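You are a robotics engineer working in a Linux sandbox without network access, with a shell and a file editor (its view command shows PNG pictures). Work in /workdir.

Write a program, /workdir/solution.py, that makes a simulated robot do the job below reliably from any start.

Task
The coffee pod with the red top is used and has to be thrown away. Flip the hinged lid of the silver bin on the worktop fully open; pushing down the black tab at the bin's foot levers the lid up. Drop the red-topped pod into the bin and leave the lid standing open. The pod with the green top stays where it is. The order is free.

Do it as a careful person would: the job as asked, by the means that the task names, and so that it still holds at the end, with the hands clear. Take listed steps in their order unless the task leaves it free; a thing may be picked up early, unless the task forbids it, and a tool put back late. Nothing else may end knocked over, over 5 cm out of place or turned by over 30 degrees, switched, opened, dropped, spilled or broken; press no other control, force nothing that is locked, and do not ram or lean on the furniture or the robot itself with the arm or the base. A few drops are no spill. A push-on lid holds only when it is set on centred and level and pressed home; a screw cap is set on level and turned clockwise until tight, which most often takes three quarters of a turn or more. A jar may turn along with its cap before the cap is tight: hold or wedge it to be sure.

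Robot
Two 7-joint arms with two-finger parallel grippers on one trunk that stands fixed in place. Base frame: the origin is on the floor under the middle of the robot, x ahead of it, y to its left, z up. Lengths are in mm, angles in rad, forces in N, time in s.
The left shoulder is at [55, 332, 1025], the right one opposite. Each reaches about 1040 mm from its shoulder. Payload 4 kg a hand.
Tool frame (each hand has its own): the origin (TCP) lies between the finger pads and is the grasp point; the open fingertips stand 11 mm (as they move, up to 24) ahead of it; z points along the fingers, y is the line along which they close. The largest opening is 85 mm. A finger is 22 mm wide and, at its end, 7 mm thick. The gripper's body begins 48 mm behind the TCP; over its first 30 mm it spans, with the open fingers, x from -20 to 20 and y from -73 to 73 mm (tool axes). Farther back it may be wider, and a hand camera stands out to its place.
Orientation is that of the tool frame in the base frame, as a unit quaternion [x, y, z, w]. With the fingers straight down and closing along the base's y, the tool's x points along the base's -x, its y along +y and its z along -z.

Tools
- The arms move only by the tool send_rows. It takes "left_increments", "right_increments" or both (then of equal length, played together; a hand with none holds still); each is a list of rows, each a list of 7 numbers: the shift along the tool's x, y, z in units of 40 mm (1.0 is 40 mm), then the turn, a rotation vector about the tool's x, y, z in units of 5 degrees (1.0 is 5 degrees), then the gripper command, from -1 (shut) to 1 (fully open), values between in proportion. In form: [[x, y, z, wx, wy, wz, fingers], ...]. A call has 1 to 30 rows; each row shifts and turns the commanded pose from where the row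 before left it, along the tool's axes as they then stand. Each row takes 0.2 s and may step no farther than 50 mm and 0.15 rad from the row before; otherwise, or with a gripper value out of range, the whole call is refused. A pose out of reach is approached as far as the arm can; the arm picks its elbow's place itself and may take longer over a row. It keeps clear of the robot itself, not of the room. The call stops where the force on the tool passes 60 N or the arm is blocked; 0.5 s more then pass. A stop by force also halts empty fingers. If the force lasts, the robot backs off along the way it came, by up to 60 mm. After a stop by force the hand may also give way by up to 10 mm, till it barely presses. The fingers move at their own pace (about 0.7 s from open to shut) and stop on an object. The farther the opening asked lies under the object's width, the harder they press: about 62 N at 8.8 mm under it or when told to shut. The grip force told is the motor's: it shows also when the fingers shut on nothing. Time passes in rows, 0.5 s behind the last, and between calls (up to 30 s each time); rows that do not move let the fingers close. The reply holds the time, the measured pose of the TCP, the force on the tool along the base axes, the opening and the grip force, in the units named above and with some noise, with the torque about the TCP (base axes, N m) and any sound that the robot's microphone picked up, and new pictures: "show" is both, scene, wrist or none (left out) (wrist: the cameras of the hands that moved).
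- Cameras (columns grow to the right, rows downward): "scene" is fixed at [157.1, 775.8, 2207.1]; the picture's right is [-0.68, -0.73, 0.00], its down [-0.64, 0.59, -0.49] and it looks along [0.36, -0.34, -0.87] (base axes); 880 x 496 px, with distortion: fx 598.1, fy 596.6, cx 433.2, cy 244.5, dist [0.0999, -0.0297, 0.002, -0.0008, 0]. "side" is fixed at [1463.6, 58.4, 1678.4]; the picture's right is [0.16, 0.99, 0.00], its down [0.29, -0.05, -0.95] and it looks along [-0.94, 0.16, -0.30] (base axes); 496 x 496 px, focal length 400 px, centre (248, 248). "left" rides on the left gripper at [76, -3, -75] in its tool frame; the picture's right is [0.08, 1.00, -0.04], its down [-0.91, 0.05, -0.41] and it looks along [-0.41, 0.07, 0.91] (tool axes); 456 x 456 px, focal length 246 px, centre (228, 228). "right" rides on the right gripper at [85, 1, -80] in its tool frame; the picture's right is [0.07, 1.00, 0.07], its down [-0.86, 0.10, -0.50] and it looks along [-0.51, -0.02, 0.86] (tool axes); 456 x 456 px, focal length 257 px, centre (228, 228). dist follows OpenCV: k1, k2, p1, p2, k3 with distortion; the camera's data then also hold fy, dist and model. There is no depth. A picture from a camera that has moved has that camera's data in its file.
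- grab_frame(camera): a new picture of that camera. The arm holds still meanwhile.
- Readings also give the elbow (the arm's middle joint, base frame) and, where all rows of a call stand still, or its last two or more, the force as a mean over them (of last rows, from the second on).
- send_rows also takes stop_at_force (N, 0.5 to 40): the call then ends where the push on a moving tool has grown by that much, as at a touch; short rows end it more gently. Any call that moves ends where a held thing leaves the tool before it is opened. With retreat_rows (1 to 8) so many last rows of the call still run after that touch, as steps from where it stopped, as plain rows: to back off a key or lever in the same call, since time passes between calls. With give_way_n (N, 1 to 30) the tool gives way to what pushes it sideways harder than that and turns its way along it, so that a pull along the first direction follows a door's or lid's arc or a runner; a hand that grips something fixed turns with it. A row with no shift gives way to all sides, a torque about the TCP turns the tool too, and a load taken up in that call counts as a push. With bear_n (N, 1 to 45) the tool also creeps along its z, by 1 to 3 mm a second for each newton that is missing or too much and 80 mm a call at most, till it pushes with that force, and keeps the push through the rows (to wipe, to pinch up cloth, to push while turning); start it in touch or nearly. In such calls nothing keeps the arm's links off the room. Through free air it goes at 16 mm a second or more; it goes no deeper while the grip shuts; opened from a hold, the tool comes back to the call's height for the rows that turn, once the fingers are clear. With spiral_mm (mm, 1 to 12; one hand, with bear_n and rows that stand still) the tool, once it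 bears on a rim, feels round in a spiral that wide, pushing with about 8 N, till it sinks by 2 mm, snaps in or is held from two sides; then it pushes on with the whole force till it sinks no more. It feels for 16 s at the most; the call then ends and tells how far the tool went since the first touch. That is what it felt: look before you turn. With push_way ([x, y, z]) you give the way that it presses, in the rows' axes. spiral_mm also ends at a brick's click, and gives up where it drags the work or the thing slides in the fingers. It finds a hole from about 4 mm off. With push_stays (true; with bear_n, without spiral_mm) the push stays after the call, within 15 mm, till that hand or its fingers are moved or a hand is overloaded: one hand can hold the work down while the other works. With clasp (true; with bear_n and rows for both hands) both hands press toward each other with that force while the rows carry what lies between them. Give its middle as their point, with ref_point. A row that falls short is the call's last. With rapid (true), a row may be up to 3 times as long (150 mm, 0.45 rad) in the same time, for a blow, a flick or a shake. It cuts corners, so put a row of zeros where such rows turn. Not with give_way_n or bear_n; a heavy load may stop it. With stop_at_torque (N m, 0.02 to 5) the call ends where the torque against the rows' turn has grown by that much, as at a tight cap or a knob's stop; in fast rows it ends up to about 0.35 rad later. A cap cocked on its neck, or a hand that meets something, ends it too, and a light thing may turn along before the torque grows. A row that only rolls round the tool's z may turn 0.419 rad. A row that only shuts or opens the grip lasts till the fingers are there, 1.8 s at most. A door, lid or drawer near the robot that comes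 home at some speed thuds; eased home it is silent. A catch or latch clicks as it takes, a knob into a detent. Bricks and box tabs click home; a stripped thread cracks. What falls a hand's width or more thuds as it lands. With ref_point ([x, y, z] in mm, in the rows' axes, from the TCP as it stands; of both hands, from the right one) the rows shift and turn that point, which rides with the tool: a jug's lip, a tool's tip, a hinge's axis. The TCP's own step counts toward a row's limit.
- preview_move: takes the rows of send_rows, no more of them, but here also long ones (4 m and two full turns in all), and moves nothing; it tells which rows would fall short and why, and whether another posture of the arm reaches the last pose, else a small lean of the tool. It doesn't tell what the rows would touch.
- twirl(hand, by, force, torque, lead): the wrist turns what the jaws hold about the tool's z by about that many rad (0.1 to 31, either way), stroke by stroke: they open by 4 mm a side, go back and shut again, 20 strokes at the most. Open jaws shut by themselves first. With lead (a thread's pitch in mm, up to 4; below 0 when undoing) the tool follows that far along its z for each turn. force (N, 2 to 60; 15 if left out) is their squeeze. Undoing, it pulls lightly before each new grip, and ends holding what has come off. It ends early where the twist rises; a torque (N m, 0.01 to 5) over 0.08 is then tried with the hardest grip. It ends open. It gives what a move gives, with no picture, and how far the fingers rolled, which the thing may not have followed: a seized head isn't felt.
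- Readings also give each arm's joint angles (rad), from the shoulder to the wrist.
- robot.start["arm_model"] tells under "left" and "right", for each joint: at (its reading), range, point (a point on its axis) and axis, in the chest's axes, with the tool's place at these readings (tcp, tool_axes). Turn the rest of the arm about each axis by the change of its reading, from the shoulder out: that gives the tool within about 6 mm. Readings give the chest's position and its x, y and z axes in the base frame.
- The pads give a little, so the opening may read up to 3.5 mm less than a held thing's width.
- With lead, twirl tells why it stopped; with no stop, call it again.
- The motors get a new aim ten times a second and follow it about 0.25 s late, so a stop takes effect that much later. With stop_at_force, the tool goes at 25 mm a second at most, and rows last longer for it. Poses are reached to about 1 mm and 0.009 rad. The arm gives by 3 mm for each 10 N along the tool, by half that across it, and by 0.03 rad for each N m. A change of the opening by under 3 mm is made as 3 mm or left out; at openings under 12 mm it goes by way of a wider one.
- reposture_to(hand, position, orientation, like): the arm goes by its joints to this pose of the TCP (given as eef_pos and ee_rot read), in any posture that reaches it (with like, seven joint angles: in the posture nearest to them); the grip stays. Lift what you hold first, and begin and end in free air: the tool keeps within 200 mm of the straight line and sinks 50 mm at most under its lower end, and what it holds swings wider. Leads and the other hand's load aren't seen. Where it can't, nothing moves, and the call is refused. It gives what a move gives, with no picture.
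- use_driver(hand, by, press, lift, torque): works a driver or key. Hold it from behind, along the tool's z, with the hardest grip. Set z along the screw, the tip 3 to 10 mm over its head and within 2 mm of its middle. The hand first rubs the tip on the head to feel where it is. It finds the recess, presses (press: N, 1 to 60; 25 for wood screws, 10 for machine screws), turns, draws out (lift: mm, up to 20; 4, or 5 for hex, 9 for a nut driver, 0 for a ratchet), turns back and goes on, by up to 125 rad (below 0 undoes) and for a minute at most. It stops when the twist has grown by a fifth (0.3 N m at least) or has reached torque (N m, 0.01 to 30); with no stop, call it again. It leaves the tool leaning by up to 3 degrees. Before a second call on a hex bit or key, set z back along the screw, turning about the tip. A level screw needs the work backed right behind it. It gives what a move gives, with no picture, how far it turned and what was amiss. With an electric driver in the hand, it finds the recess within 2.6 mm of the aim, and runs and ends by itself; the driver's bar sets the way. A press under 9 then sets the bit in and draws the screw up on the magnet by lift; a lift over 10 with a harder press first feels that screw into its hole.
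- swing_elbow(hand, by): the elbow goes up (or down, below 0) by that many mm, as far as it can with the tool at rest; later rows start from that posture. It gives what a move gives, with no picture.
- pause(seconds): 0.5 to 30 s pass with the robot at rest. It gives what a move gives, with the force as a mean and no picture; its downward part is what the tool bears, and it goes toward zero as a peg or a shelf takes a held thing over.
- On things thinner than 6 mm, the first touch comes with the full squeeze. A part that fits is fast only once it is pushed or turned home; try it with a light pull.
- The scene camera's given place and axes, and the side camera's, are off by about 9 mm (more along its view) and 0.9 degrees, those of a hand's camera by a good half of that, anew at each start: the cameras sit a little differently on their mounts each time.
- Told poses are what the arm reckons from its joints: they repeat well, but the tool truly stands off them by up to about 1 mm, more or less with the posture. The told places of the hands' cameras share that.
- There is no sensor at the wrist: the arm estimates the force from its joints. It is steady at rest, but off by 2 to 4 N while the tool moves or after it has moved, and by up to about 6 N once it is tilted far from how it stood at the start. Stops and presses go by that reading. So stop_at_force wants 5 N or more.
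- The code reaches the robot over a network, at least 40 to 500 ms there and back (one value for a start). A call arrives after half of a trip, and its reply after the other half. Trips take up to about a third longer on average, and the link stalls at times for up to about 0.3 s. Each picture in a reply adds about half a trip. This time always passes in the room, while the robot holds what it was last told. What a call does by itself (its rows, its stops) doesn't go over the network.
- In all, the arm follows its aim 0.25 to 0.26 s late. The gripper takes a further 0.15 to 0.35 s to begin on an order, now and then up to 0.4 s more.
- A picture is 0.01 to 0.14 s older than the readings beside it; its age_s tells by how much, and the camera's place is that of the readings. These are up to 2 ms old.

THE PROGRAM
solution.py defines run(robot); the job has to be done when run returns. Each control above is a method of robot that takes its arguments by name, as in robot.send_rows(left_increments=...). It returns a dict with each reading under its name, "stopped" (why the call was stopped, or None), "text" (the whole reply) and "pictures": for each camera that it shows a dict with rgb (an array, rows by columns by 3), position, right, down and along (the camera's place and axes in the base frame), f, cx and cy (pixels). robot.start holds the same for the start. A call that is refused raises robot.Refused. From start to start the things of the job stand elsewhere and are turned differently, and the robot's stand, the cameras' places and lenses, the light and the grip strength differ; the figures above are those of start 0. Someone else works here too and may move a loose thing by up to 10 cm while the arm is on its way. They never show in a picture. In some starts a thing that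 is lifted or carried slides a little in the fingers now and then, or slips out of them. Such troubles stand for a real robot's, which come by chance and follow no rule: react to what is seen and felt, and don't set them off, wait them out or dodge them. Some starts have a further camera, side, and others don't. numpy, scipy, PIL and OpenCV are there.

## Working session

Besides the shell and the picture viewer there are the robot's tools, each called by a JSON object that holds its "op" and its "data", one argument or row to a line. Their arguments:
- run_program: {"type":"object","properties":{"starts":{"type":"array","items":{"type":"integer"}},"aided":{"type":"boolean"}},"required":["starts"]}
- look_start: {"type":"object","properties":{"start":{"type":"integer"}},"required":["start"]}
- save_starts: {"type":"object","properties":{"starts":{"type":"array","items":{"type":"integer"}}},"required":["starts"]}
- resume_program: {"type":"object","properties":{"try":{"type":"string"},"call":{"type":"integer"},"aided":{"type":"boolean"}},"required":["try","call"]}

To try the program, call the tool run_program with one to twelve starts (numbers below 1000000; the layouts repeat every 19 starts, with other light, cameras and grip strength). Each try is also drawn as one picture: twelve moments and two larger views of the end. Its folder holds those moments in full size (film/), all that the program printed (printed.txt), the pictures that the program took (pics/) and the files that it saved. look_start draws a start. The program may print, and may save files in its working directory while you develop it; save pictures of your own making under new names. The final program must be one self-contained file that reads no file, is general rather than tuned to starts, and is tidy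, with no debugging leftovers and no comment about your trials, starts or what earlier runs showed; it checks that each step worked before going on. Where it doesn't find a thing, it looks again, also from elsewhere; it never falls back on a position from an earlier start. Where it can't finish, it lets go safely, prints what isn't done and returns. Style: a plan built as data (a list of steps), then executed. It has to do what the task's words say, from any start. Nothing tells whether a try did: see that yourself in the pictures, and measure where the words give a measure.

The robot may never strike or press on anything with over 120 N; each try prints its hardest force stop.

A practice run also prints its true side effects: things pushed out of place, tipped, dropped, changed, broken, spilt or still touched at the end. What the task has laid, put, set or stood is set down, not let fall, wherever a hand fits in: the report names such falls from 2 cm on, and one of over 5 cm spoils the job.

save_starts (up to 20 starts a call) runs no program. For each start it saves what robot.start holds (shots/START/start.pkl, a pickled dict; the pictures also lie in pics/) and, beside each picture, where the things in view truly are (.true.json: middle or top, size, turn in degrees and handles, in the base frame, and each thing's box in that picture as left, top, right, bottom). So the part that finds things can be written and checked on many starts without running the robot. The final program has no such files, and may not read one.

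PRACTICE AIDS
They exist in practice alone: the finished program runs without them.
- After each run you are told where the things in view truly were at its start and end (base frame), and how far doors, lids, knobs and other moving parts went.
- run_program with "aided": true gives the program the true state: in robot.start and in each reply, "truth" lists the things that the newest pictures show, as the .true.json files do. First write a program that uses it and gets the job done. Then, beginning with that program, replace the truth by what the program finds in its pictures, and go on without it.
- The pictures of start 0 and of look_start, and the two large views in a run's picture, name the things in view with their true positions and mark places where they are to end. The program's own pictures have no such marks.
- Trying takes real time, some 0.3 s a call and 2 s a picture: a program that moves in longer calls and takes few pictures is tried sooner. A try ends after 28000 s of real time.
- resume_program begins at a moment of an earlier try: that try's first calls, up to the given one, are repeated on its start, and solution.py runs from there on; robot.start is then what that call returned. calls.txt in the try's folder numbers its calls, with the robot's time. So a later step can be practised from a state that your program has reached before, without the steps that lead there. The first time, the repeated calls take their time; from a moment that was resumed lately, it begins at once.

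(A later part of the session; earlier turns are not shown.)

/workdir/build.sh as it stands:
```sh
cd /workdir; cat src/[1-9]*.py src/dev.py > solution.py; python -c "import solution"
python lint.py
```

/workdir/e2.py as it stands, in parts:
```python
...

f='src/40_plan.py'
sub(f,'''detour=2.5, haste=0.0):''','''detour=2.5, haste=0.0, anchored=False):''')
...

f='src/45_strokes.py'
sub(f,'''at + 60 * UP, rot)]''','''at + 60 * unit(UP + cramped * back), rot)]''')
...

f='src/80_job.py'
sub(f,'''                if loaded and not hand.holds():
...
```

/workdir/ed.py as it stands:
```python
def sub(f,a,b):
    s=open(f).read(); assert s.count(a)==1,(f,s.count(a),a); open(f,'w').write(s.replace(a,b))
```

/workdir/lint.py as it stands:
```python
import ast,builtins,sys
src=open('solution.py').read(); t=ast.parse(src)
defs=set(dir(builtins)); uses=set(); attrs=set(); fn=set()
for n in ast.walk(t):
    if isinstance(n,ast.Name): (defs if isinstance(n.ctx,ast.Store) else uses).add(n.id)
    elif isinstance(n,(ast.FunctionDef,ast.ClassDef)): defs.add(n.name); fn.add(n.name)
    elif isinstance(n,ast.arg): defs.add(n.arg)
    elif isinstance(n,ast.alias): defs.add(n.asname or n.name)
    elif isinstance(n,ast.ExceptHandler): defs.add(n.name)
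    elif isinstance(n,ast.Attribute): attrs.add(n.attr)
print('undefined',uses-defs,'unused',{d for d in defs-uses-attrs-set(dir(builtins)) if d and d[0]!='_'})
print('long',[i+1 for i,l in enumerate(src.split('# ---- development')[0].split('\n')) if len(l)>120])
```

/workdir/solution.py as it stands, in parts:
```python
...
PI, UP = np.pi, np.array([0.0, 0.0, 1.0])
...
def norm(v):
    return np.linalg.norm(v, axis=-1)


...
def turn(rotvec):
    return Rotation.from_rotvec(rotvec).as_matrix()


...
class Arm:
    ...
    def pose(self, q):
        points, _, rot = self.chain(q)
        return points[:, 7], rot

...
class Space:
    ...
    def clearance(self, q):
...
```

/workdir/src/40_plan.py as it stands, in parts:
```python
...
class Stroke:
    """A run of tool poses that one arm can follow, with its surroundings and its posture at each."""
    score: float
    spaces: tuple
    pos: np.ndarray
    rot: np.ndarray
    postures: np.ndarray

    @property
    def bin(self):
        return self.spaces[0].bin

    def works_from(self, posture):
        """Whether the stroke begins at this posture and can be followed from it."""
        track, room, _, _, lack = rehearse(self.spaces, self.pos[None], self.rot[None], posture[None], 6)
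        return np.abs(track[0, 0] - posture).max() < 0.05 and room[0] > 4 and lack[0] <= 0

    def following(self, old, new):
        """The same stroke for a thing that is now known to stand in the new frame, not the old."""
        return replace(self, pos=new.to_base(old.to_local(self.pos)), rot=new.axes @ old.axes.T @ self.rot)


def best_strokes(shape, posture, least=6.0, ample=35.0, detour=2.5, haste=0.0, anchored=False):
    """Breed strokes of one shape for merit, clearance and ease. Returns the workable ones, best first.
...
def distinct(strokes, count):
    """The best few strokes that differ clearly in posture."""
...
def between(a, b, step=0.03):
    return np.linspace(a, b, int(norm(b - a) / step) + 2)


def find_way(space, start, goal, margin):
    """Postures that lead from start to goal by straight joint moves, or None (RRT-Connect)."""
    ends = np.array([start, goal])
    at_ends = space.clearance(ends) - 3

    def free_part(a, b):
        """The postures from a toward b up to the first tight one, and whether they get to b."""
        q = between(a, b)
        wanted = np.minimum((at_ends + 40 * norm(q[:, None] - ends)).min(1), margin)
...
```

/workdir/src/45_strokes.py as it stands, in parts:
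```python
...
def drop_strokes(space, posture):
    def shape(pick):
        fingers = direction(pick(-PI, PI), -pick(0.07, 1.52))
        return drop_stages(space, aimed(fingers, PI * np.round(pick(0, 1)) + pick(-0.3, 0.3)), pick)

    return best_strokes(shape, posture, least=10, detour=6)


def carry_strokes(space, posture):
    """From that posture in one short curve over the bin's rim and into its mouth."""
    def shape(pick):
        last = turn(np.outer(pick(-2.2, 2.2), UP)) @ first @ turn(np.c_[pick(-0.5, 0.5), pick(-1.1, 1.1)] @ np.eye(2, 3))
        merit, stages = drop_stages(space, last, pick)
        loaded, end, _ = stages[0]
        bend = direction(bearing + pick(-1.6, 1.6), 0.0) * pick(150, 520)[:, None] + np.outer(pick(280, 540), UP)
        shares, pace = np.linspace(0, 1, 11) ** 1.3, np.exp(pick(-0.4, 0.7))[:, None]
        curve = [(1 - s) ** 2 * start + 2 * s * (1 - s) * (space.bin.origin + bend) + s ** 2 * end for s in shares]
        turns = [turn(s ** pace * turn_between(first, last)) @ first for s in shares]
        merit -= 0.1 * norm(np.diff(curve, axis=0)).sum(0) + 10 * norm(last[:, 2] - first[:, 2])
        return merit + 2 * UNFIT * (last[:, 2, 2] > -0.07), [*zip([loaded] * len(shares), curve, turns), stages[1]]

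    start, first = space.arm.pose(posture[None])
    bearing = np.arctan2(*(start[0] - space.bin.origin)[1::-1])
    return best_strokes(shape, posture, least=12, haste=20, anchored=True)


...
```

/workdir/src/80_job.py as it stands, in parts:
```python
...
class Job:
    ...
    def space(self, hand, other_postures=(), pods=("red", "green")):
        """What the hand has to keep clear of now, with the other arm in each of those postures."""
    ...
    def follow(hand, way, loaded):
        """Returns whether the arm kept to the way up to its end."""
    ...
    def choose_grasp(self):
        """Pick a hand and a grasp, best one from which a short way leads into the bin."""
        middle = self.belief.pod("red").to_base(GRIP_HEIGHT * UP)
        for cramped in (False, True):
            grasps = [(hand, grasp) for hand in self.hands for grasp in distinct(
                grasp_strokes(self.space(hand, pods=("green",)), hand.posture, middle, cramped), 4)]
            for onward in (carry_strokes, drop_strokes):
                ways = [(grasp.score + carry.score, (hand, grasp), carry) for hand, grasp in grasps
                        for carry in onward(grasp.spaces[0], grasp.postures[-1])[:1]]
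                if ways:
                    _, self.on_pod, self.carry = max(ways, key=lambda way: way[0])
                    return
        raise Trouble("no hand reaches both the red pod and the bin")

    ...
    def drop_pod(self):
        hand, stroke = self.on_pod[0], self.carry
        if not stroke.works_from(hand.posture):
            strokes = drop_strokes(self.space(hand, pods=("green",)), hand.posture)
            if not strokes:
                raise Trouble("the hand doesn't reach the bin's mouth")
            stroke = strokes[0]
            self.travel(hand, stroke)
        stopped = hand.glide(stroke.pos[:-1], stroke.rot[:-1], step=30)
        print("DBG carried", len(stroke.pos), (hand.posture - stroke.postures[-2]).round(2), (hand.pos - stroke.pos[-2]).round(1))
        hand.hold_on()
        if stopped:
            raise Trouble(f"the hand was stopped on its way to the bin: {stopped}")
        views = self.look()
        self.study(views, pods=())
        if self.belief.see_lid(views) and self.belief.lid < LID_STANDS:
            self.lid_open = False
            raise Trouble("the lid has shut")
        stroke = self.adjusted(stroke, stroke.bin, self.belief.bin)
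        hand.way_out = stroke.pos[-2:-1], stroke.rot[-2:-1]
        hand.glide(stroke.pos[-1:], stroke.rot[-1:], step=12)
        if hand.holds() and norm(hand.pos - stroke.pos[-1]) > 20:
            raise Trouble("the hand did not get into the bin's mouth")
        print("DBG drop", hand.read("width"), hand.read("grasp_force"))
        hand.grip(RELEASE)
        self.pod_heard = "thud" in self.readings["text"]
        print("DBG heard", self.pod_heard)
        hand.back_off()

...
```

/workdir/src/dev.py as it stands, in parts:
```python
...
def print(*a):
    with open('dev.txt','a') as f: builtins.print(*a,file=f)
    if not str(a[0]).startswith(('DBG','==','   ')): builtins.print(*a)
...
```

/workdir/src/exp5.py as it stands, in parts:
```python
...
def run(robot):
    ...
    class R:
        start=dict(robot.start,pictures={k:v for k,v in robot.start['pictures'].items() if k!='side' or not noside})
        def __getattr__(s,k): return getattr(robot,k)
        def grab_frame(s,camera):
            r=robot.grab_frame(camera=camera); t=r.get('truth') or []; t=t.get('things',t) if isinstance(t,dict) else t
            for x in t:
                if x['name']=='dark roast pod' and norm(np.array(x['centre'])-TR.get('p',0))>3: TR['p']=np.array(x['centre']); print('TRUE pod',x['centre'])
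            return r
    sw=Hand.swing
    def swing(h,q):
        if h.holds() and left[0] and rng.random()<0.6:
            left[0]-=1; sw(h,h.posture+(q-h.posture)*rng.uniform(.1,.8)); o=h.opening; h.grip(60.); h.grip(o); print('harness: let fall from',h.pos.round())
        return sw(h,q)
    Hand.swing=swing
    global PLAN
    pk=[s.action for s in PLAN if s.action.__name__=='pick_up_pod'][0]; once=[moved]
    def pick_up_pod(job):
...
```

```bash
cd /workdir && cat > e3.py <<'E'
from ed import sub
f='src/40_plan.py'
sub(f,'''    postures: np.ndarray

''','''    postures: np.ndarray
    lead_in: tuple = ()     # postures that lead to its beginning, where these were planned with it

''')
sub(f,'''def find_way(''','''def along(way):
    return np.concatenate([between(a, b) for a, b in zip(way, way[1:])])


def find_way(''')
f='src/45_strokes.py'
sub(f,'''        last = turn(np.outer(pick(-2.2, 2.2), UP)) @ first @ turn(np.c_[pick(-0.5, 0.5), pick(-1.1, 1.1)] @ np.eye(2, 3))
''','''        tilt = turn(np.c_[pick(-0.5, 0.5), pick(-1.1, 1.1)] @ np.eye(2, 3))
        last = turn(np.outer(pick(-2.2, 2.2), UP)) @ first @ tilt
''')
sub(f,'''    return best_strokes(shape, posture, least=12, haste=20, anchored=True)
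''','''    strokes = best_strokes(shape, posture, least=12, haste=20, anchored=True)[:30]
    return [stroke for stroke in strokes if stroke.spaces[0].clearance(along(stroke.postures)).min() > 11]


def detour_strokes(space, posture):
    """From that posture by any free way to the bin's mouth and into it."""
    strokes = []
    for drop in distinct(drop_strokes(space, posture), 3):
        ways = (find_way(drop.spaces[0], posture, drop.postures[0], margin) for margin in (28, 16))
        way = next(filter(None, ways), None)
        if way:
            length = norm(np.diff(space.arm.pose(along(way))[0], axis=0)).sum()
            strokes.append(replace(drop, score=drop.score - 0.1 * length, lead_in=way))
    return sorted(strokes, key=lambda stroke: -stroke.score)
''')
f='src/80_job.py'
sub(f,'(carry_strokes, drop_strokes)','(carry_strokes, detour_strokes)')
sub(f,'middle, cramped), 4)]','middle, cramped), 3)]')
sub(f,'''        if not stroke.works_from(hand.posture):
            strokes = drop''','''        if stroke.lead_in and np.abs(hand.posture - stroke.lead_in[0]).max() < 0.2:
            self.follow(hand, stroke.lead_in, loaded=True)
        if not stroke.works_from(hand.posture):
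            print("DBG replan", (hand.posture - (stroke.lead_in or stroke.postures)[0]).round(2))
            strokes = drop''')
E
python e3.py && sh build.sh; sed -i 's/^    sw=Hand.swing/    sd=Hand.send\n    def send(h,rows,**o):\n        if h.holds() and left[0] and len(rows)>12:\n            left[0]-=1; k=int(len(rows)*rng.uniform(0,.6)); sd(h,rows[:k]); o=h.opening; h.grip(60.); h.grip(o); print("harness: let fall from",h.pos.round()); return "left the tool"\n        return sd(h,rows,**o)\n    Hand.send=send\n    sw=Hand.swing/' src/exp5.py; cat src/[1-9]*.py src/dev.py src/exp5.py > solution.py; python -c "import solution"
```

```text
undefined set() unused set()
long [1217, 1232, 1672]
```

{"op": "run_program", "data": {
  "starts": [240,241,242,243,244,246,229,230,231,232],
  "aided": true
}}

```text
start 240: the program ran to its end; ended at 444 s after 206 calls; force stops 0; side effects: none; picture: runs/017_start240/film.png
truly, at the start (base frame, mm): trash can lid middle [726.0, 252.0, 1287.0], turned to -0.0 degrees (shut 0.0, open 94.0); dark roast pod middle [868.0, 85.0, 946.0], turned 92.0 degrees; house blend pod middle [473.0, 280.0, 946.0], turned -40.0 degrees; trash can pedal middle [590.0, 312.0, 963.0], turned to -0.0 degrees (shut 0.0, open 6.0); trash can middle [727.0, 252.0, 1097.0], turned -114.0 degrees
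truly, at the end (base frame, mm): trash can lid middle [862.0, 192.0, 1398.0], turned to 94.0 degrees (shut 0.0, open 94.0)
truly, parts that move: trash can lid turns from 0 (shut) to 94 (open) degrees: -0 at the start, -0 to 94 on the way, 94 at the end; trash can pedal turns from 0 (shut) to 6 (open) degrees: -0 at the start, -0 to 6.5 on the way, -0 at the end; peninsula top drawer slides from 0 (shut) to 410 (open) mm: 0 at the start, 0 to 0 on the way, 0 at the end
harness: noside False moved True
TRUE pod [868.0, 85.0, 946.0]
harness: belief shifted [-58. -46.   0.]
pick_up_pod: it doesn't stand where it was seen before
harness: let fall from [ 831.   59. 1100.]
drop_pod: the pod is not in the fingers
TRUE pod [913.0, -136.0, 943.0]
harness: let fall from [ 890. -121. 1053.]
drop_pod: the pod is not in the fingers
TRUE pod [788.0, -104.0, 943.0]
drop_pod: the pod is not in the fingers
TRUE pod [1005.0, 388.0, 943.0]
TRUE pod [699.0, 261.0, 1322.0]
TRUE pod [729.0, 220.0, 970.0]

start 241: the program ran to its end; ended at 230 s after 111 calls; force stops 0; side effects: pod dark on the floor; picture: runs/017_start241/film.png
truly, at the start (base frame, mm): trash can lid middle [624.0, 390.0, 1270.0], turned to -0.0 degrees (shut 0.0, open 94.0); dark roast pod middle [717.0, 103.0, 929.0], turned 110.0 degrees; trash can pedal middle [478.0, 361.0, 946.0], turned to -0.0 degrees (shut 0.0, open 6.0); trash can middle [625.0, 391.0, 1080.0], turned -79.0 degrees; house blend pod middle [504.0, 654.0, 929.0], turned -88.0 degrees
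truly, at the end (base frame, mm): trash can lid middle [770.0, 420.0, 1381.0], turned to 94.0 degrees (shut 0.0, open 94.0); trash can pedal middle [478.0, 361.0, 946.0], turned to -0.0 degrees (shut 0.0, open 6.0)
truly, parts that move: trash can lid turns from 0 (shut) to 94 (open) degrees: -0 at the start, -0 to 94 on the way, 94 at the end; trash can pedal turns from 0 (shut) to 6 (open) degrees: -0 at the start, -0 to 6.5 on the way, -0 at the end; filter tap lever turns from 0 (shut) to 60 (open) degrees: 0 at the start, 0 to 0 on the way, 0 at the end; peninsula top drawer slides from 0 (shut) to 410 (open) mm: 0 at the start, 0 to 0 on the way, 0 at the end; kitchen faucet lever turns from 0 (shut) to 60 (open) degrees: 0 at the start, 0 to 0 on the way, 0 at the end
harness: noside False moved True
TRUE pod [717.0, 103.0, 929.0]
harness: belief shifted [ 22. -26.   0.]
pick_up_pod: it doesn't stand where it was seen before
harness: let fall from [ 674.  103. 1192.]
drop_pod: the pod is not in the fingers
TRUE pod [644.0, 215.0, 927.0]
harness: let fall from [ 546.  220. 1252.]
drop_pod: the pod is not in the fingers
TRUE pod [106.0, 162.0, 19.0]

start 242: the program ran to its end; ended at 349 s after 185 calls; force stops 0; side effects: pod dark on the floor; picture: runs/017_start242/film.png
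truly, at the start (base frame, mm): trash can lid middle [739.0, -33.0, 1278.0], turned to -0.0 degrees (shut 0.0, open 94.0); dark roast pod middle [411.0, -178.0, 937.0], turned 152.0 degrees; house blend pod middle [534.0, 253.0, 937.0], turned -97.0 degrees; trash can pedal middle [688.0, 107.0, 954.0], turned to -0.0 degrees (shut 0.0, open 6.0)
truly, at the end (base frame, mm): trash can lid middle [790.0, -173.0, 1389.0], turned to 94.0 degrees (shut 0.0, open 94.0); dark roast pod middle [95.0, -462.0, 20.0], turned 25.0 degrees; phone charger middle [915.0, 137.0, 973.0], turned -97.0 degrees; trash can pedal middle [688.0, 107.0, 954.0], turned to -0.0 degrees (shut 0.0, open 6.0); house blend pod middle [534.0, 253.0, 937.0], turned -97.0 degrees
truly, parts that move: trash can lid turns from 0 (shut) to 94 (open) degrees: -0 at the start, -0 to 94 on the way, 94 at the end; trash can pedal turns from 0 (shut) to 6 (open) degrees: -0 at the start, -0 to 6.5 on the way, -0 at the end; filter tap lever turns from 0 (shut) to 60 (open) degrees: 0 at the start, 0 to 0 on the way, 0 at the end; peninsula top drawer slides from 0 (shut) to 410 (open) mm: 0 at the start, 0 to 0 on the way, 0 at the end
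harness: noside True moved False
TRUE pod [411.0, -178.0, 937.0]
harness: let fall from [ 427. -171. 1048.]
drop_pod: the pod is not in the fingers
TRUE pod [341.0, -343.0, 937.0]
harness: let fall from [ 434. -221. 1213.]
drop_pod: the pod is not in the fingers
TRUE pod [95.0, -462.0, 20.0]
find_pod: no picture shows the red pod
find_pod: no picture shows the red pod
Not done: the red pod is not in the bin.

start 243: the program ran to its end; ended at 403 s after 213 calls; force stops 0; side effects: none; picture: runs/017_start243/film.png
truly, at the start (base frame, mm): trash can lid middle [699.0, 85.0, 1269.0], turned to -0.0 degrees (shut 0.0, open 94.0); dark roast pod middle [905.0, -167.0, 927.0], turned -127.0 degrees; house blend pod middle [485.0, 256.0, 927.0], turned -46.0 degrees; trash can pedal middle [579.0, -4.0, 945.0], turned to -0.0 degrees (shut 0.0, open 6.0); trash can middle [699.0, 86.0, 1078.0], turned -53.0 degrees
truly, at the end (base frame, mm): trash can lid middle [818.0, 174.0, 1380.0], turned to 94.0 degrees (shut 0.0, open 94.0); dark roast pod middle [1026.0, -192.0, 722.0], turned -9.0 degrees
truly, parts that move: trash can lid turns from 0 (shut) to 94 (open) degrees: -0 at the start, -0 to 94 on the way, 94 at the end; trash can pedal turns from 0 (shut) to 6 (open) degrees: -0 at the start, -0 to 6.5 on the way, -0 at the end; peninsula top drawer slides from 0 (shut) to 410 (open) mm: 0 at the start, 0 to 0 on the way, 0 at the end; filter tap lever turns from 0 (shut) to 60 (open) degrees: 0 at the start, 0 to 0 on the way, 0 at the end
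harness: noside True moved False
TRUE pod [905.0, -167.0, 927.0]
harness: let fall from [ 799. -157. 1196.]
drop_pod: the pod is not in the fingers
TRUE pod [930.0, -256.0, 927.0]
harness: let fall from [ 929. -259.  996.]
drop_pod: the pod is not in the fingers
TRUE pod [1026.0, -192.0, 722.0]
find_pod: no picture shows the red pod

start 244: the program ran to its end; ended at 397 s after 161 calls; force stops 0; side effects: none; picture: runs/017_start244/film.png
truly, at the start (base frame, mm): trash can lid middle [609.0, 335.0, 1281.0], turned to -0.0 degrees (shut 0.0, open 94.0); dark roast pod middle [771.0, 71.0, 940.0], turned -178.0 degrees; trash can pedal middle [532.0, 207.0, 957.0], turned to -0.0 degrees (shut 0.0, open 6.0); trash can middle [610.0, 336.0, 1091.0], turned -31.0 degrees; house blend pod middle [509.0, 511.0, 940.0], turned -86.0 degrees
truly, at the end (base frame, mm): trash can lid middle [686.0, 463.0, 1392.0], turned to 94.0 degrees (shut 0.0, open 94.0); dark roast pod middle [638.0, 297.0, 962.0], turned -29.0 degrees; house blend pod middle [509.0, 511.0, 940.0], turned -86.0 degrees
truly, parts that move: trash can lid turns from 0 (shut) to 94 (open) degrees: -0 at the start, -0 to 94 on the way, 94 at the end; trash can pedal turns from 0 (shut) to 6 (open) degrees: -0 at the start, -0 to 6.5 on the way, -0 at the end; peninsula top drawer slides from 0 (shut) to 410 (open) mm: 0 at the start, 0 to 0 on the way, 0 at the end; filter tap lever turns from 0 (shut) to 60 (open) degrees: 0 at the start, 0 to 0 on the way, 0 at the end; kitchen faucet lever turns from 0 (shut) to 60 (open) degrees: 0 at the start, 0 to 0 on the way, 0 at the end
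harness: noside True moved True
TRUE pod [771.0, 71.0, 940.0]
harness: belief shifted [39.  5.  0.]
pick_up_pod: it doesn't stand where it was seen before
harness: let fall from [ 693.   72. 1154.]
drop_pod: the pod is not in the fingers
TRUE pod [814.0, 340.0, 940.0]
drop_pod: the pod is not in the fingers
TRUE pod [756.0, 179.0, 940.0]
harness: let fall from [ 752.  173. 1025.]
drop_pod: the pod is not in the fingers
TRUE pod [848.0, 80.0, 938.0]
drop_pod: the pod is not in the fingers
TRUE pod [854.0, 163.0, 938.0]
TRUE pod [601.0, 340.0, 1321.0]
TRUE pod [638.0, 297.0, 962.0]

start 246: the program ran to its end; ended at 239 s after 119 calls; force stops 0; side effects: none; picture: runs/017_start246/film.png
truly, at the start (base frame, mm): trash can lid middle [663.0, 31.0, 1285.0], turned to -0.0 degrees (shut 0.0, open 94.0); dark roast pod middle [583.0, -185.0, 943.0], turned 174.0 degrees; house blend pod middle [581.0, 398.0, 943.0], turned -97.0 degrees; trash can pedal middle [552.0, -68.0, 960.0], turned to -0.0 degrees (shut 0.0, open 6.0); trash can middle [664.0, 32.0, 1094.0], turned -48.0 degrees
truly, at the end (base frame, mm): trash can lid middle [775.0, 130.0, 1395.0], turned to 94.0 degrees (shut 0.0, open 94.0)
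truly, parts that move: trash can lid turns from 0 (shut) to 94 (open) degrees: -0 at the start, -0 to 94 on the way, 94 at the end; trash can pedal turns from 0 (shut) to 6 (open) degrees: -0 at the start, -0 to 6.5 on the way, -0 at the end; filter tap lever turns from 0 (shut) to 60 (open) degrees: 0 at the start, 0 to 0 on the way, 0 at the end; peninsula top drawer slides from 0 (shut) to 410 (open) mm: 0 at the start, 0 to 0 on the way, 0 at the end
harness: noside False moved False
TRUE pod [583.0, -185.0, 943.0]
harness: let fall from [ 580. -186. 1010.]
drop_pod: the pod is not in the fingers
TRUE pod [589.0, -231.0, 941.0]
harness: let fall from [ 585. -230. 1010.]
drop_pod: the pod is not in the fingers
TRUE pod [519.0, -172.0, 941.0]
TRUE pod [647.0, 7.0, 1319.0]
TRUE pod [588.0, 67.0, 965.0]

start 229: the program ran to its end; ended at 317 s after 157 calls; force stops 0; side effects: none; picture: runs/017_start229/film.png
truly, at the start (base frame, mm): trash can lid middle [648.0, 214.0, 1271.0], turned to -0.0 degrees (shut 0.0, open 94.0); dark roast pod middle [912.0, 18.0, 929.0], turned -155.0 degrees; house blend pod middle [437.0, 288.0, 929.0], turned -40.0 degrees; trash can pedal middle [499.0, 209.0, 947.0], turned to -0.0 degrees (shut 0.0, open 6.0); trash can middle [649.0, 214.0, 1080.0], turned -88.0 degrees
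truly, at the end (base frame, mm): trash can lid middle [797.0, 219.0, 1381.0], turned to 94.0 degrees (shut 0.0, open 94.0); dark roast pod middle [634.0, 162.0, 953.0], turned -134.0 degrees; trash can top [649.0, 214.0, 932.0], turned -88.0 degrees
truly, parts that move: trash can lid turns from 0 (shut) to 94 (open) degrees: -0 at the start, -0 to 94 on the way, 94 at the end; trash can pedal turns from 0 (shut) to 6 (open) degrees: -0 at the start, -0 to 6.5 on the way, -0 at the end; peninsula top drawer slides from 0 (shut) to 410 (open) mm: 0 at the start, 0 to 0 on the way, 0 at the end; filter tap lever turns from 0 (shut) to 60 (open) degrees: 0 at the start, 0 to 0 on the way, 0 at the end
harness: noside True moved False
TRUE pod [912.0, 18.0, 929.0]
harness: let fall from [ 846.    3. 1129.]
drop_pod: the pod is not in the fingers
TRUE pod [953.0, -255.0, 929.0]
harness: let fall from [ 625.  184. 1315.]
drop_pod: the pod is not in the fingers
TRUE pod [634.0, 162.0, 953.0]

start 230: the program ran to its end; ended at 239 s after 103 calls; force stops 0; side effects: none; picture: runs/017_start230/film.png
truly, at the start (base frame, mm): trash can lid middle [489.0, 517.0, 1272.0], turned to -0.0 degrees (shut 0.0, open 94.0); dark roast pod middle [703.0, 286.0, 931.0], turned -108.0 degrees; house blend pod middle [436.0, 771.0, 931.0], turned -85.0 degrees; trash can middle [489.0, 518.0, 1082.0], turned 18.0 degrees
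truly, at the end (base frame, mm): trash can lid middle [444.0, 659.0, 1383.0], turned to 94.0 degrees (shut 0.0, open 94.0); dark roast pod middle [484.0, 546.0, 953.0], turned -122.0 degrees; trash can middle [489.0, 518.0, 1082.0], turned 18.0 degrees; house blend pod middle [436.0, 771.0, 931.0], turned -85.0 degrees
truly, parts that move: trash can lid turns from 0 (shut) to 94 (open) degrees: -0 at the start, -0 to 94 on the way, 94 at the end; trash can pedal turns from 0 (shut) to 6 (open) degrees: -0 at the start, -0 to 6.5 on the way, -0 at the end; filter tap lever turns from 0 (shut) to 60 (open) degrees: 0 at the start, 0 to 0 on the way, 0 at the end; peninsula top drawer slides from 0 (shut) to 410 (open) mm: 0 at the start, 0 to 0 on the way, 0 at the end
harness: noside True moved False
TRUE pod [703.0, 286.0, 931.0]
harness: let fall from [ 675.  282. 1058.]
drop_pod: the pod is not in the fingers
TRUE pod [611.0, 405.0, 929.0]
harness: let fall from [ 622.  396. 1025.]
drop_pod: the pod is not in the fingers
TRUE pod [684.0, 261.0, 929.0]
TRUE pod [475.0, 502.0, 1315.0]
TRUE pod [484.0, 546.0, 953.0]

start 231: the program ran to its end; ended at 345 s after 172 calls; force stops 0; side effects: none; picture: runs/017_start231/film.png
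truly, at the start (base frame, mm): trash can lid middle [730.0, 80.0, 1283.0], turned to -0.0 degrees (shut 0.0, open 94.0); dark roast pod middle [846.0, -138.0, 942.0], turned 144.0 degrees; house blend pod middle [551.0, 201.0, 942.0], turned -38.0 degrees; trash can pedal middle [761.0, 226.0, 959.0], turned to -0.0 degrees (shut 0.0, open 6.0)
truly, at the end (base frame, mm): trash can lid middle [698.0, -65.0, 1394.0], turned to 94.0 degrees (shut 0.0, open 94.0)
truly, parts that move: trash can lid turns from 0 (shut) to 94 (open) degrees: -0 at the start, -0 to 94 on the way, 94 at the end; trash can pedal turns from 0 (shut) to 6 (open) degrees: -0 at the start, -0 to 6.5 on the way, -0 at the end; peninsula top drawer slides from 0 (shut) to 410 (open) mm: 0 at the start, 0 to 0 on the way, 0 at the end
harness: noside False moved False
TRUE pod [846.0, -138.0, 942.0]
harness: let fall from [ 906. -161. 1456.]
drop_pod: the pod is not in the fingers
TRUE pod [934.0, 125.0, 942.0]
harness: let fall from [ 924.  196. 1253.]
drop_pod: the pod is not in the fingers
TRUE pod [938.0, 10.0, 942.0]
TRUE pod [693.0, 79.0, 1315.0]
TRUE pod [724.0, 31.0, 966.0]

start 232: the program ran to its end; ended at 282 s after 134 calls; force stops 0; side effects: none; picture: runs/017_start232/film.png
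truly, at the start (base frame, mm): trash can lid middle [721.0, 66.0, 1284.0], turned to -0.0 degrees (shut 0.0, open 94.0); dark roast pod middle [909.0, -216.0, 943.0], turned 18.0 degrees; house blend pod middle [474.0, 165.0, 943.0], turned -49.0 degrees; trash can pedal middle [675.0, 207.0, 960.0], turned to -0.0 degrees (shut 0.0, open 6.0)
truly, at the end (base frame, mm): trash can lid middle [766.0, -76.0, 1395.0], turned to 94.0 degrees (shut 0.0, open 94.0); dark roast pod middle [697.0, 74.0, 967.0], turned 0.0 degrees
truly, parts that move: trash can lid turns from 0 (shut) to 94 (open) degrees: -0 at the start, -0 to 94 on the way, 94 at the end; trash can pedal turns from 0 (shut) to 6 (open) degrees: -0 at the start, -0 to 6.5 on the way, -0 at the end; peninsula top drawer slides from 0 (shut) to 410 (open) mm: 0 at the start, 0 to 0 on the way, 0 at the end; filter tap lever turns from 0 (shut) to 60 (open) degrees: 0 at the start, 0 to 0 on the way, 0 at the end
harness: noside True moved False
TRUE pod [909.0, -216.0, 943.0]
harness: let fall from [ 886. -214. 1028.]
drop_pod: the pod is not in the fingers
TRUE pod [806.0, -64.0, 940.0]
harness: let fall from [ 709. -129. 1118.]
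drop_pod: the pod is not in the fingers
TRUE pod [649.0, -71.0, 943.0]
TRUE pod [695.0, 55.0, 1326.0]
TRUE pod [697.0, 74.0, 967.0]
```

```bash
cd /workdir && for s in 240 241 242 243 244 246 229 230 231 232; do echo "### $s"; grep "DBG grip\|DBG carried\|DBG replan\|DBG inbin\|harness: let\|DBG stray\|DBG refus\|== choose_grasp" runs/017_start$s/dev.txt | sed 's/ bin .*\] \[\[*(/ (/' | cut -c1-140; done
```

```text
### 240
== choose_grasp t=89.8 cpu=17.2 ('right', 35), ('left', 87), ('right', 32)] 
== choose_grasp t=140.9 cpu=21.6 ('right', 35), ('left', 87), ('right', 38)] 
DBG grip 38.4 44.5 28.3
harness: let fall from [ 831.   59. 1100.]
DBG carried 12 [-0.36  0.28 -0.14  0.04 -0.27 -0.1   0.52] [ 131.  -130.2 -229.7]
DBG grip 33.4 33.1 0.2
DBG grip 28.4 28.1 0.1
== choose_grasp t=196.0 cpu=17.6 ('right', 35), ('left', 87), ('right', 45)] 
DBG grip 38.4 56.3 61.0
harness: let fall from [ 890. -121. 1053.]
DBG carried 12 [-0.54  0.31  0.03 -0.03 -0.25 -0.21  0.17] [ 202.4 -329.3 -278. ]
DBG grip 33.4 33.7 0.1
DBG grip 28.4 28.8 0.1
DBG inbin False [0.17 0.27]
== choose_grasp t=272.4 cpu=17.8 ('right', 35), ('left', 87), ('left', 40)] 
DBG grip 38.4 41.9 18.0
DBG grip 33.4 41.9 44.7
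DBG carried 12 [ 0.23  0.09 -0.09 -0.1   0.05  0.12 -0.11] [ -38.2 -174.6  -29.4]
DBG grip 28.4 28.1 0.1
DBG inbin False [0.22 0.68]
== choose_grasp t=376.4 cpu=18.4 ('right', 35), ('left', 87), ('left', 6)] 
DBG grip 38.4 48.8 53.0
DBG carried 2 [-0.01  0.01 -0.02 -0.02  0.01  0.01 -0.  ] [ 0.7 -0.3  2.3]
DBG inbin True [1.35 0.68]
### 241
== choose_grasp t=74.2 cpu=16.0 ('right', 42), ('left', 82), ('left', 50)] 
== choose_grasp t=112.2 cpu=19.3 ('right', 42), ('left', 82), ('left', 52)] 
DBG grip 38.4 46.0 29.0
harness: let fall from [ 674.  103. 1192.]
DBG carried 12 [ 0.1   0.39 -0.25 -0.27 -0.15  0.07  0.02] [  78.6 -283.7 -126.7]
DBG grip 33.4 33.3 0.0
DBG grip 28.4 28.1 0.1
== choose_grasp t=160.7 cpu=18.9 ('right', 42), ('left', 82), ('left', 48)] 
DBG grip 38.4 56.7 30.9
harness: let fall from [ 546.  220. 1252.]
DBG carried 12 [ 0.52  0.09  0.04  0.06  0.29  0.21 -0.98] [ -56.8 -164.9  -67.7]
DBG grip 33.4 34.1 0.2
DBG grip 28.4 28.9 0.0
DBG inbin True [0.43 0.68]
### 242
== choose_grasp t=59.6 cpu=16.5 ('left', 40), ('right', 77), ('right', 47)] 
DBG grip 38.4 44.4 18.9
DBG grip 33.4 44.9 31.9
harness: let fall from [ 427. -171. 1048.]
DBG carried 12 [ 0.42 -0.3   0.18  0.98  0.4   0.12 -1.47] [-284.5 -119.  -277.5]
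DBG grip 28.4 28.8 0.0
== choose_grasp t=116.4 cpu=16.8 ('left', 40), ('right', 77), ('right', 50)] 
DBG grip 38.4 46.0 25.7
harness: let fall from [ 434. -221. 1213.]
DBG carried 12 [ 0.33 -0.45  0.24  0.7   0.36  0.46 -1.49] [-272.3 -173.9 -113.8]
DBG grip 33.4 33.6 0.1
DBG grip 28.4 28.3 0.1
DBG inbin False [0.17 0.34]
DBG inbin False [0.1  0.55]
DBG inbin False [0.14 0.41]
DBG inbin False [0.11 0.42]
### 243
== choose_grasp t=71.7 cpu=14.0 ('left', 43), ('right', 84), ('right', 43)] 
DBG grip 38.4 44.4 18.7
DBG grip 33.4 44.4 32.1
harness: let fall from [ 799. -157. 1196.]
DBG carried 12 [-0.27  0.16  0.04 -0.04  0.07  0.05  0.18] [ 121.7 -207.8 -118.9]
DBG grip 28.4 28.8 0.0
== choose_grasp t=128.8 cpu=10.1 ('left', 43), ('right', 84), ('right', 47)] 
DBG grip 38.4 42.4 18.0
DBG grip 33.4 42.4 32.0
harness: let fall from [ 929. -259.  996.]
DBG carried 12 [-0.26  0.56  0.31 -0.23 -0.05 -0.11 -0.37] [ 255.5 -316.3 -317.3]
DBG grip 28.4 28.0 0.1
DBG inbin False [0.12 0.61]
DBG inbin False [0.13 0.38]
DBG inbin False [0.12 0.55]
DBG inbin True [0.73 0.65]
### 244
== choose_grasp t=69.6 cpu=15.9 ('right', 40), ('left', 85), ('left', 47)] 
== choose_grasp t=100.0 cpu=15.9 ('right', 40), ('left', 85), ('left', 52)] 
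DBG grip 38.4 47.6 45.9
harness: let fall from [ 693.   72. 1154.]
DBG carried 12 [ 0.29  0.46 -0.18 -0.22  0.14 -0.1  -0.22] [ 107.9 -270.1 -172.1]
DBG grip 33.4 33.6 0.0
DBG grip 28.4 28.4 0.0
== choose_grasp t=157.9 cpu=19.0 ('right', 40), ('left', 85), ('left', -19)] 
DBG grip 38.4 49.2 60.0
DBG grip 33.4 34.0 0.0
DBG grip 28.4 28.8 0.0
== choose_grasp t=222.5 cpu=18.1 ('right', 40), ('left', 85), ('right', 41)] 
DBG grip 38.4 46.0 38.5
harness: let fall from [ 752.  173. 1025.]
DBG carried 12 [-0.45  0.38 -0.23 -0.08 -0.14  0.22  0.63] [ 160.4 -129.5 -294.3]
DBG grip 33.4 33.6 0.1
DBG grip 28.4 28.4 0.2
== choose_grasp t=285.5 cpu=18.1 ('right', 40), ('left', 85), ('left', 43)] 
DBG grip 38.4 40.8 16.4
DBG grip 33.4 40.8 35.3
DBG carried 12 [-0.24  0.34 -0.37 -0.09 -0.36 -0.38  0.66] [ 147.3 -225.3 -173.6]
DBG grip 28.4 28.8 0.1
== choose_grasp t=340.4 cpu=19.5 ('right', 40), ('left', 85), ('left', 47)] 
DBG grip 38.4 46.0 36.3
DBG carried 12 [ 0.01  0.    0.01 -0.01 -0.    0.01 -0.  ] [0.7 0.8 0.3]
DBG inbin True [1.03 0.68]
### 246
== choose_grasp t=79.3 cpu=15.7 ('left', 44), ('right', 86), ('right', 48)] 
DBG grip 38.4 46.3 49.1
harness: let fall from [ 580. -186. 1010.]
DBG carried 12 [-0.08 -0.04 -0.01  0.88  0.21  0.33  0.67] [ -57.6 -196.5 -319.7]
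DBG grip 33.4 33.6 0.1
DBG grip 28.4 28.3 0.0
== choose_grasp t=142.1 cpu=17.3 ('left', 44), ('right', 86), ('right', 51)] 
DBG grip 38.4 50.4 66.9
harness: let fall from [ 585. -230. 1010.]
DBG carried 12 [-0.21 -0.01  0.04  0.85  0.07  0.19  0.85] [ -58.3 -242.8 -319.1]
DBG grip 33.4 33.6 0.1
DBG grip 28.4 28.3 0.1
== choose_grasp t=181.5 cpu=16.3 ('left', 44), ('right', 86), ('right', 52)] 
DBG grip 38.4 58.3 75.8
DBG carried 12 [-0.    0.    0.01 -0.01 -0.01 -0.   -0.  ] [ 1.1 -1.2 -0.1]
DBG inbin True [0.94 0.62]
### 229
DBG strayed [ 0.49 -0.01  0.48  0.01 -0.01  0.    0.  ]
DBG strayed [ 0.44 -0.01  0.43  0.   -0.01  0.01  0.01]
== choose_grasp t=93.5 cpu=18.8 ('right', 40), ('left', 84), ('right', 42)] 
DBG grip 38.4 43.9 38.2
harness: let fall from [ 846.    3. 1129.]
DBG carried 12 [-0.52  0.23 -0.25  0.09 -0.2  -0.26  0.42] [ 221.3 -181.4 -185.3]
DBG grip 33.4 33.3 0.1
DBG grip 28.4 28.4 0.1
== choose_grasp t=152.1 cpu=12.1 ('right', 40), ('left', 84), ('right', 45)] 
DBG grip 38.4 44.9 38.0
harness: let fall from [ 625.  184. 1315.]
DBG grip 33.4 33.3 0.0
DBG grip 28.4 28.1 0.0
DBG inbin False [0.25 0.37]
DBG inbin True [1.15 0.68]
### 230
== choose_grasp t=78.0 cpu=16.5 ('right', 45), ('left', 83), ('left', 45)] 
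DBG grip 38.4 47.4 50.6
harness: let fall from [ 675.  282. 1058.]
DBG carried 12 [ 0.2   0.5  -0.25  0.14  0.01 -0.44 -0.19] [ 199.7 -221.1 -264. ]
DBG grip 33.4 33.3 0.0
DBG grip 28.4 28.5 0.0
== choose_grasp t=134.4 cpu=14.8 ('right', 45), ('left', 83), ('left', 18)] 
DBG grip 38.4 57.0 84.5
harness: let fall from [ 622.  396. 1025.]
DBG grip 33.4 33.7 0.2
DBG grip 28.4 28.5 0.1
== choose_grasp t=174.6 cpu=20.0 ('right', 45), ('left', 83), ('left', 50)] 
DBG grip 38.4 43.3 32.2
DBG carried 12 [-0.06  0.   -0.06 -0.01  0.01  0.01 -0.  ] [-0.8  1.1 -1.3]
DBG inbin True [0.89 0.68]
### 231
== choose_grasp t=88.3 cpu=69.5 ('left', 38), ('right', 48), ('right', 45)] 
DBG grip 38.4 46.4 64.6
harness: let fall from [ 906. -161. 1456.]
DBG grip 33.4 33.1 0.0
DBG grip 28.4 28.1 0.2
== choose_grasp t=179.5 cpu=17.3 ('left', 38), ('right', 48), ('left', -17)] 
DBG grip 38.4 52.6 67.7
harness: let fall from [ 924.  196. 1253.]
DBG grip 33.4 33.9 0.1
DBG grip 28.4 28.9 0.1
== choose_grasp t=243.3 cpu=33.9 ('left', 38), ('right', 48), ('right', 8)] 
DBG grip 38.4 45.2 43.5
DBG carried 2 [-0.01 -0.01 -0.02  0.01  0.02  0.   -0.02] [-0.9  0.1 -0.4]
DBG inbin False [0.19 0.25]
DBG inbin False [0.19 0.2 ]
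### 232
== choose_grasp t=84.0 cpu=12.7 ('right', 32), ('left', 86), ('right', 42)] 
DBG grip 38.4 45.1 37.4
harness: let fall from [ 886. -214. 1028.]
DBG carried 12 [-0.73  0.38 -0.19  0.17 -0.9  -0.25  1.31] [ 204.  -267.8 -298.4]
DBG grip 33.4 33.6 0.0
DBG grip 28.4 28.7 0.0
== choose_grasp t=145.0 cpu=13.1 ('right', 32), ('left', 86), ('right', 20)] 
DBG grip 38.4 58.1 54.6
harness: let fall from [ 709. -129. 1118.]
DBG carried 12 [-0.88  0.23 -0.    0.44 -1.89  0.25  2.49] [  30.  -194.  -207.1]
DBG grip 33.4 33.2 0.0
DBG grip 28.4 28.0 0.1
DBG inbin False [0.21 0.46]
== choose_grasp t=209.4 cpu=18.9 ('right', 32), ('left', 86), ('right', 29)] 
DBG grip 38.4 43.0 26.6
DBG grip 33.4 42.3 52.4
DBG carried 2 [-0.01 -0.01 -0.05  0.01  0.04 -0.02 -0.02] [ 0.2  0.2 -0.1]
DBG inbin True [0.79 0.37]
```

```bash
cd /workdir && ls && wc -l src/*.py && cat build.sh && ls runs | tail -30
```

```text
alt1.py
alt2.py
an1.py
an2.py
an3.py
an4.py
build.sh
calib.py
calib2.py
camfix.pkl
common.py
dbg1.py
dbg2.py
e1.py
e2.py
e3.py
ed.py
exp_flick.py
feas.py
feas2.py
feas3.py
feas4.py
lint.py
mkset.py
mont.py
ov.py
ov2.py
pics
runs
shots
show.py
solution.py
src
src_bak1
start0
t_209.py
t_basket.py
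t_bel.py
t_fall.py
t_fall2.py
t_find.py
t_hand.py
t_hand2.py
t_in.py
t_in2.py
t_lid.py
t_neg.py
t_set.py
t_slip.py
t_x.py
v
    47 src/10_head.py
    81 src/20_geom.py
   137 src/30_arm.py
   167 src/40_plan.py
   162 src/45_strokes.py
    90 src/50_hand.py
   118 src/60_view.py
   263 src/65_find.py
   231 src/70_belief.py
   415 src/80_job.py
    80 src/90_run.py
    40 src/dev.py
    53 src/exp1.py
    31 src/exp2.py
    17 src/exp3.py
    40 src/exp4.py
    39 src/exp5.py
  2011 total
cd /workdir; cat src/[1-9]*.py src/dev.py > solution.py; python -c "import solution"
python lint.py
014_start206
014_start208
014_start217
015_start17
015_start194
015_start195
015_start209
015_start216
015_start220
015_start228
015_start235
015_start239
016_start229
016_start230
016_start240
016_start241
016_start242
016_start243
016_start244
016_start246
017_start229
017_start230
017_start231
017_start232
017_start240
017_start241
017_start242
017_start243
017_start244
017_start246
```

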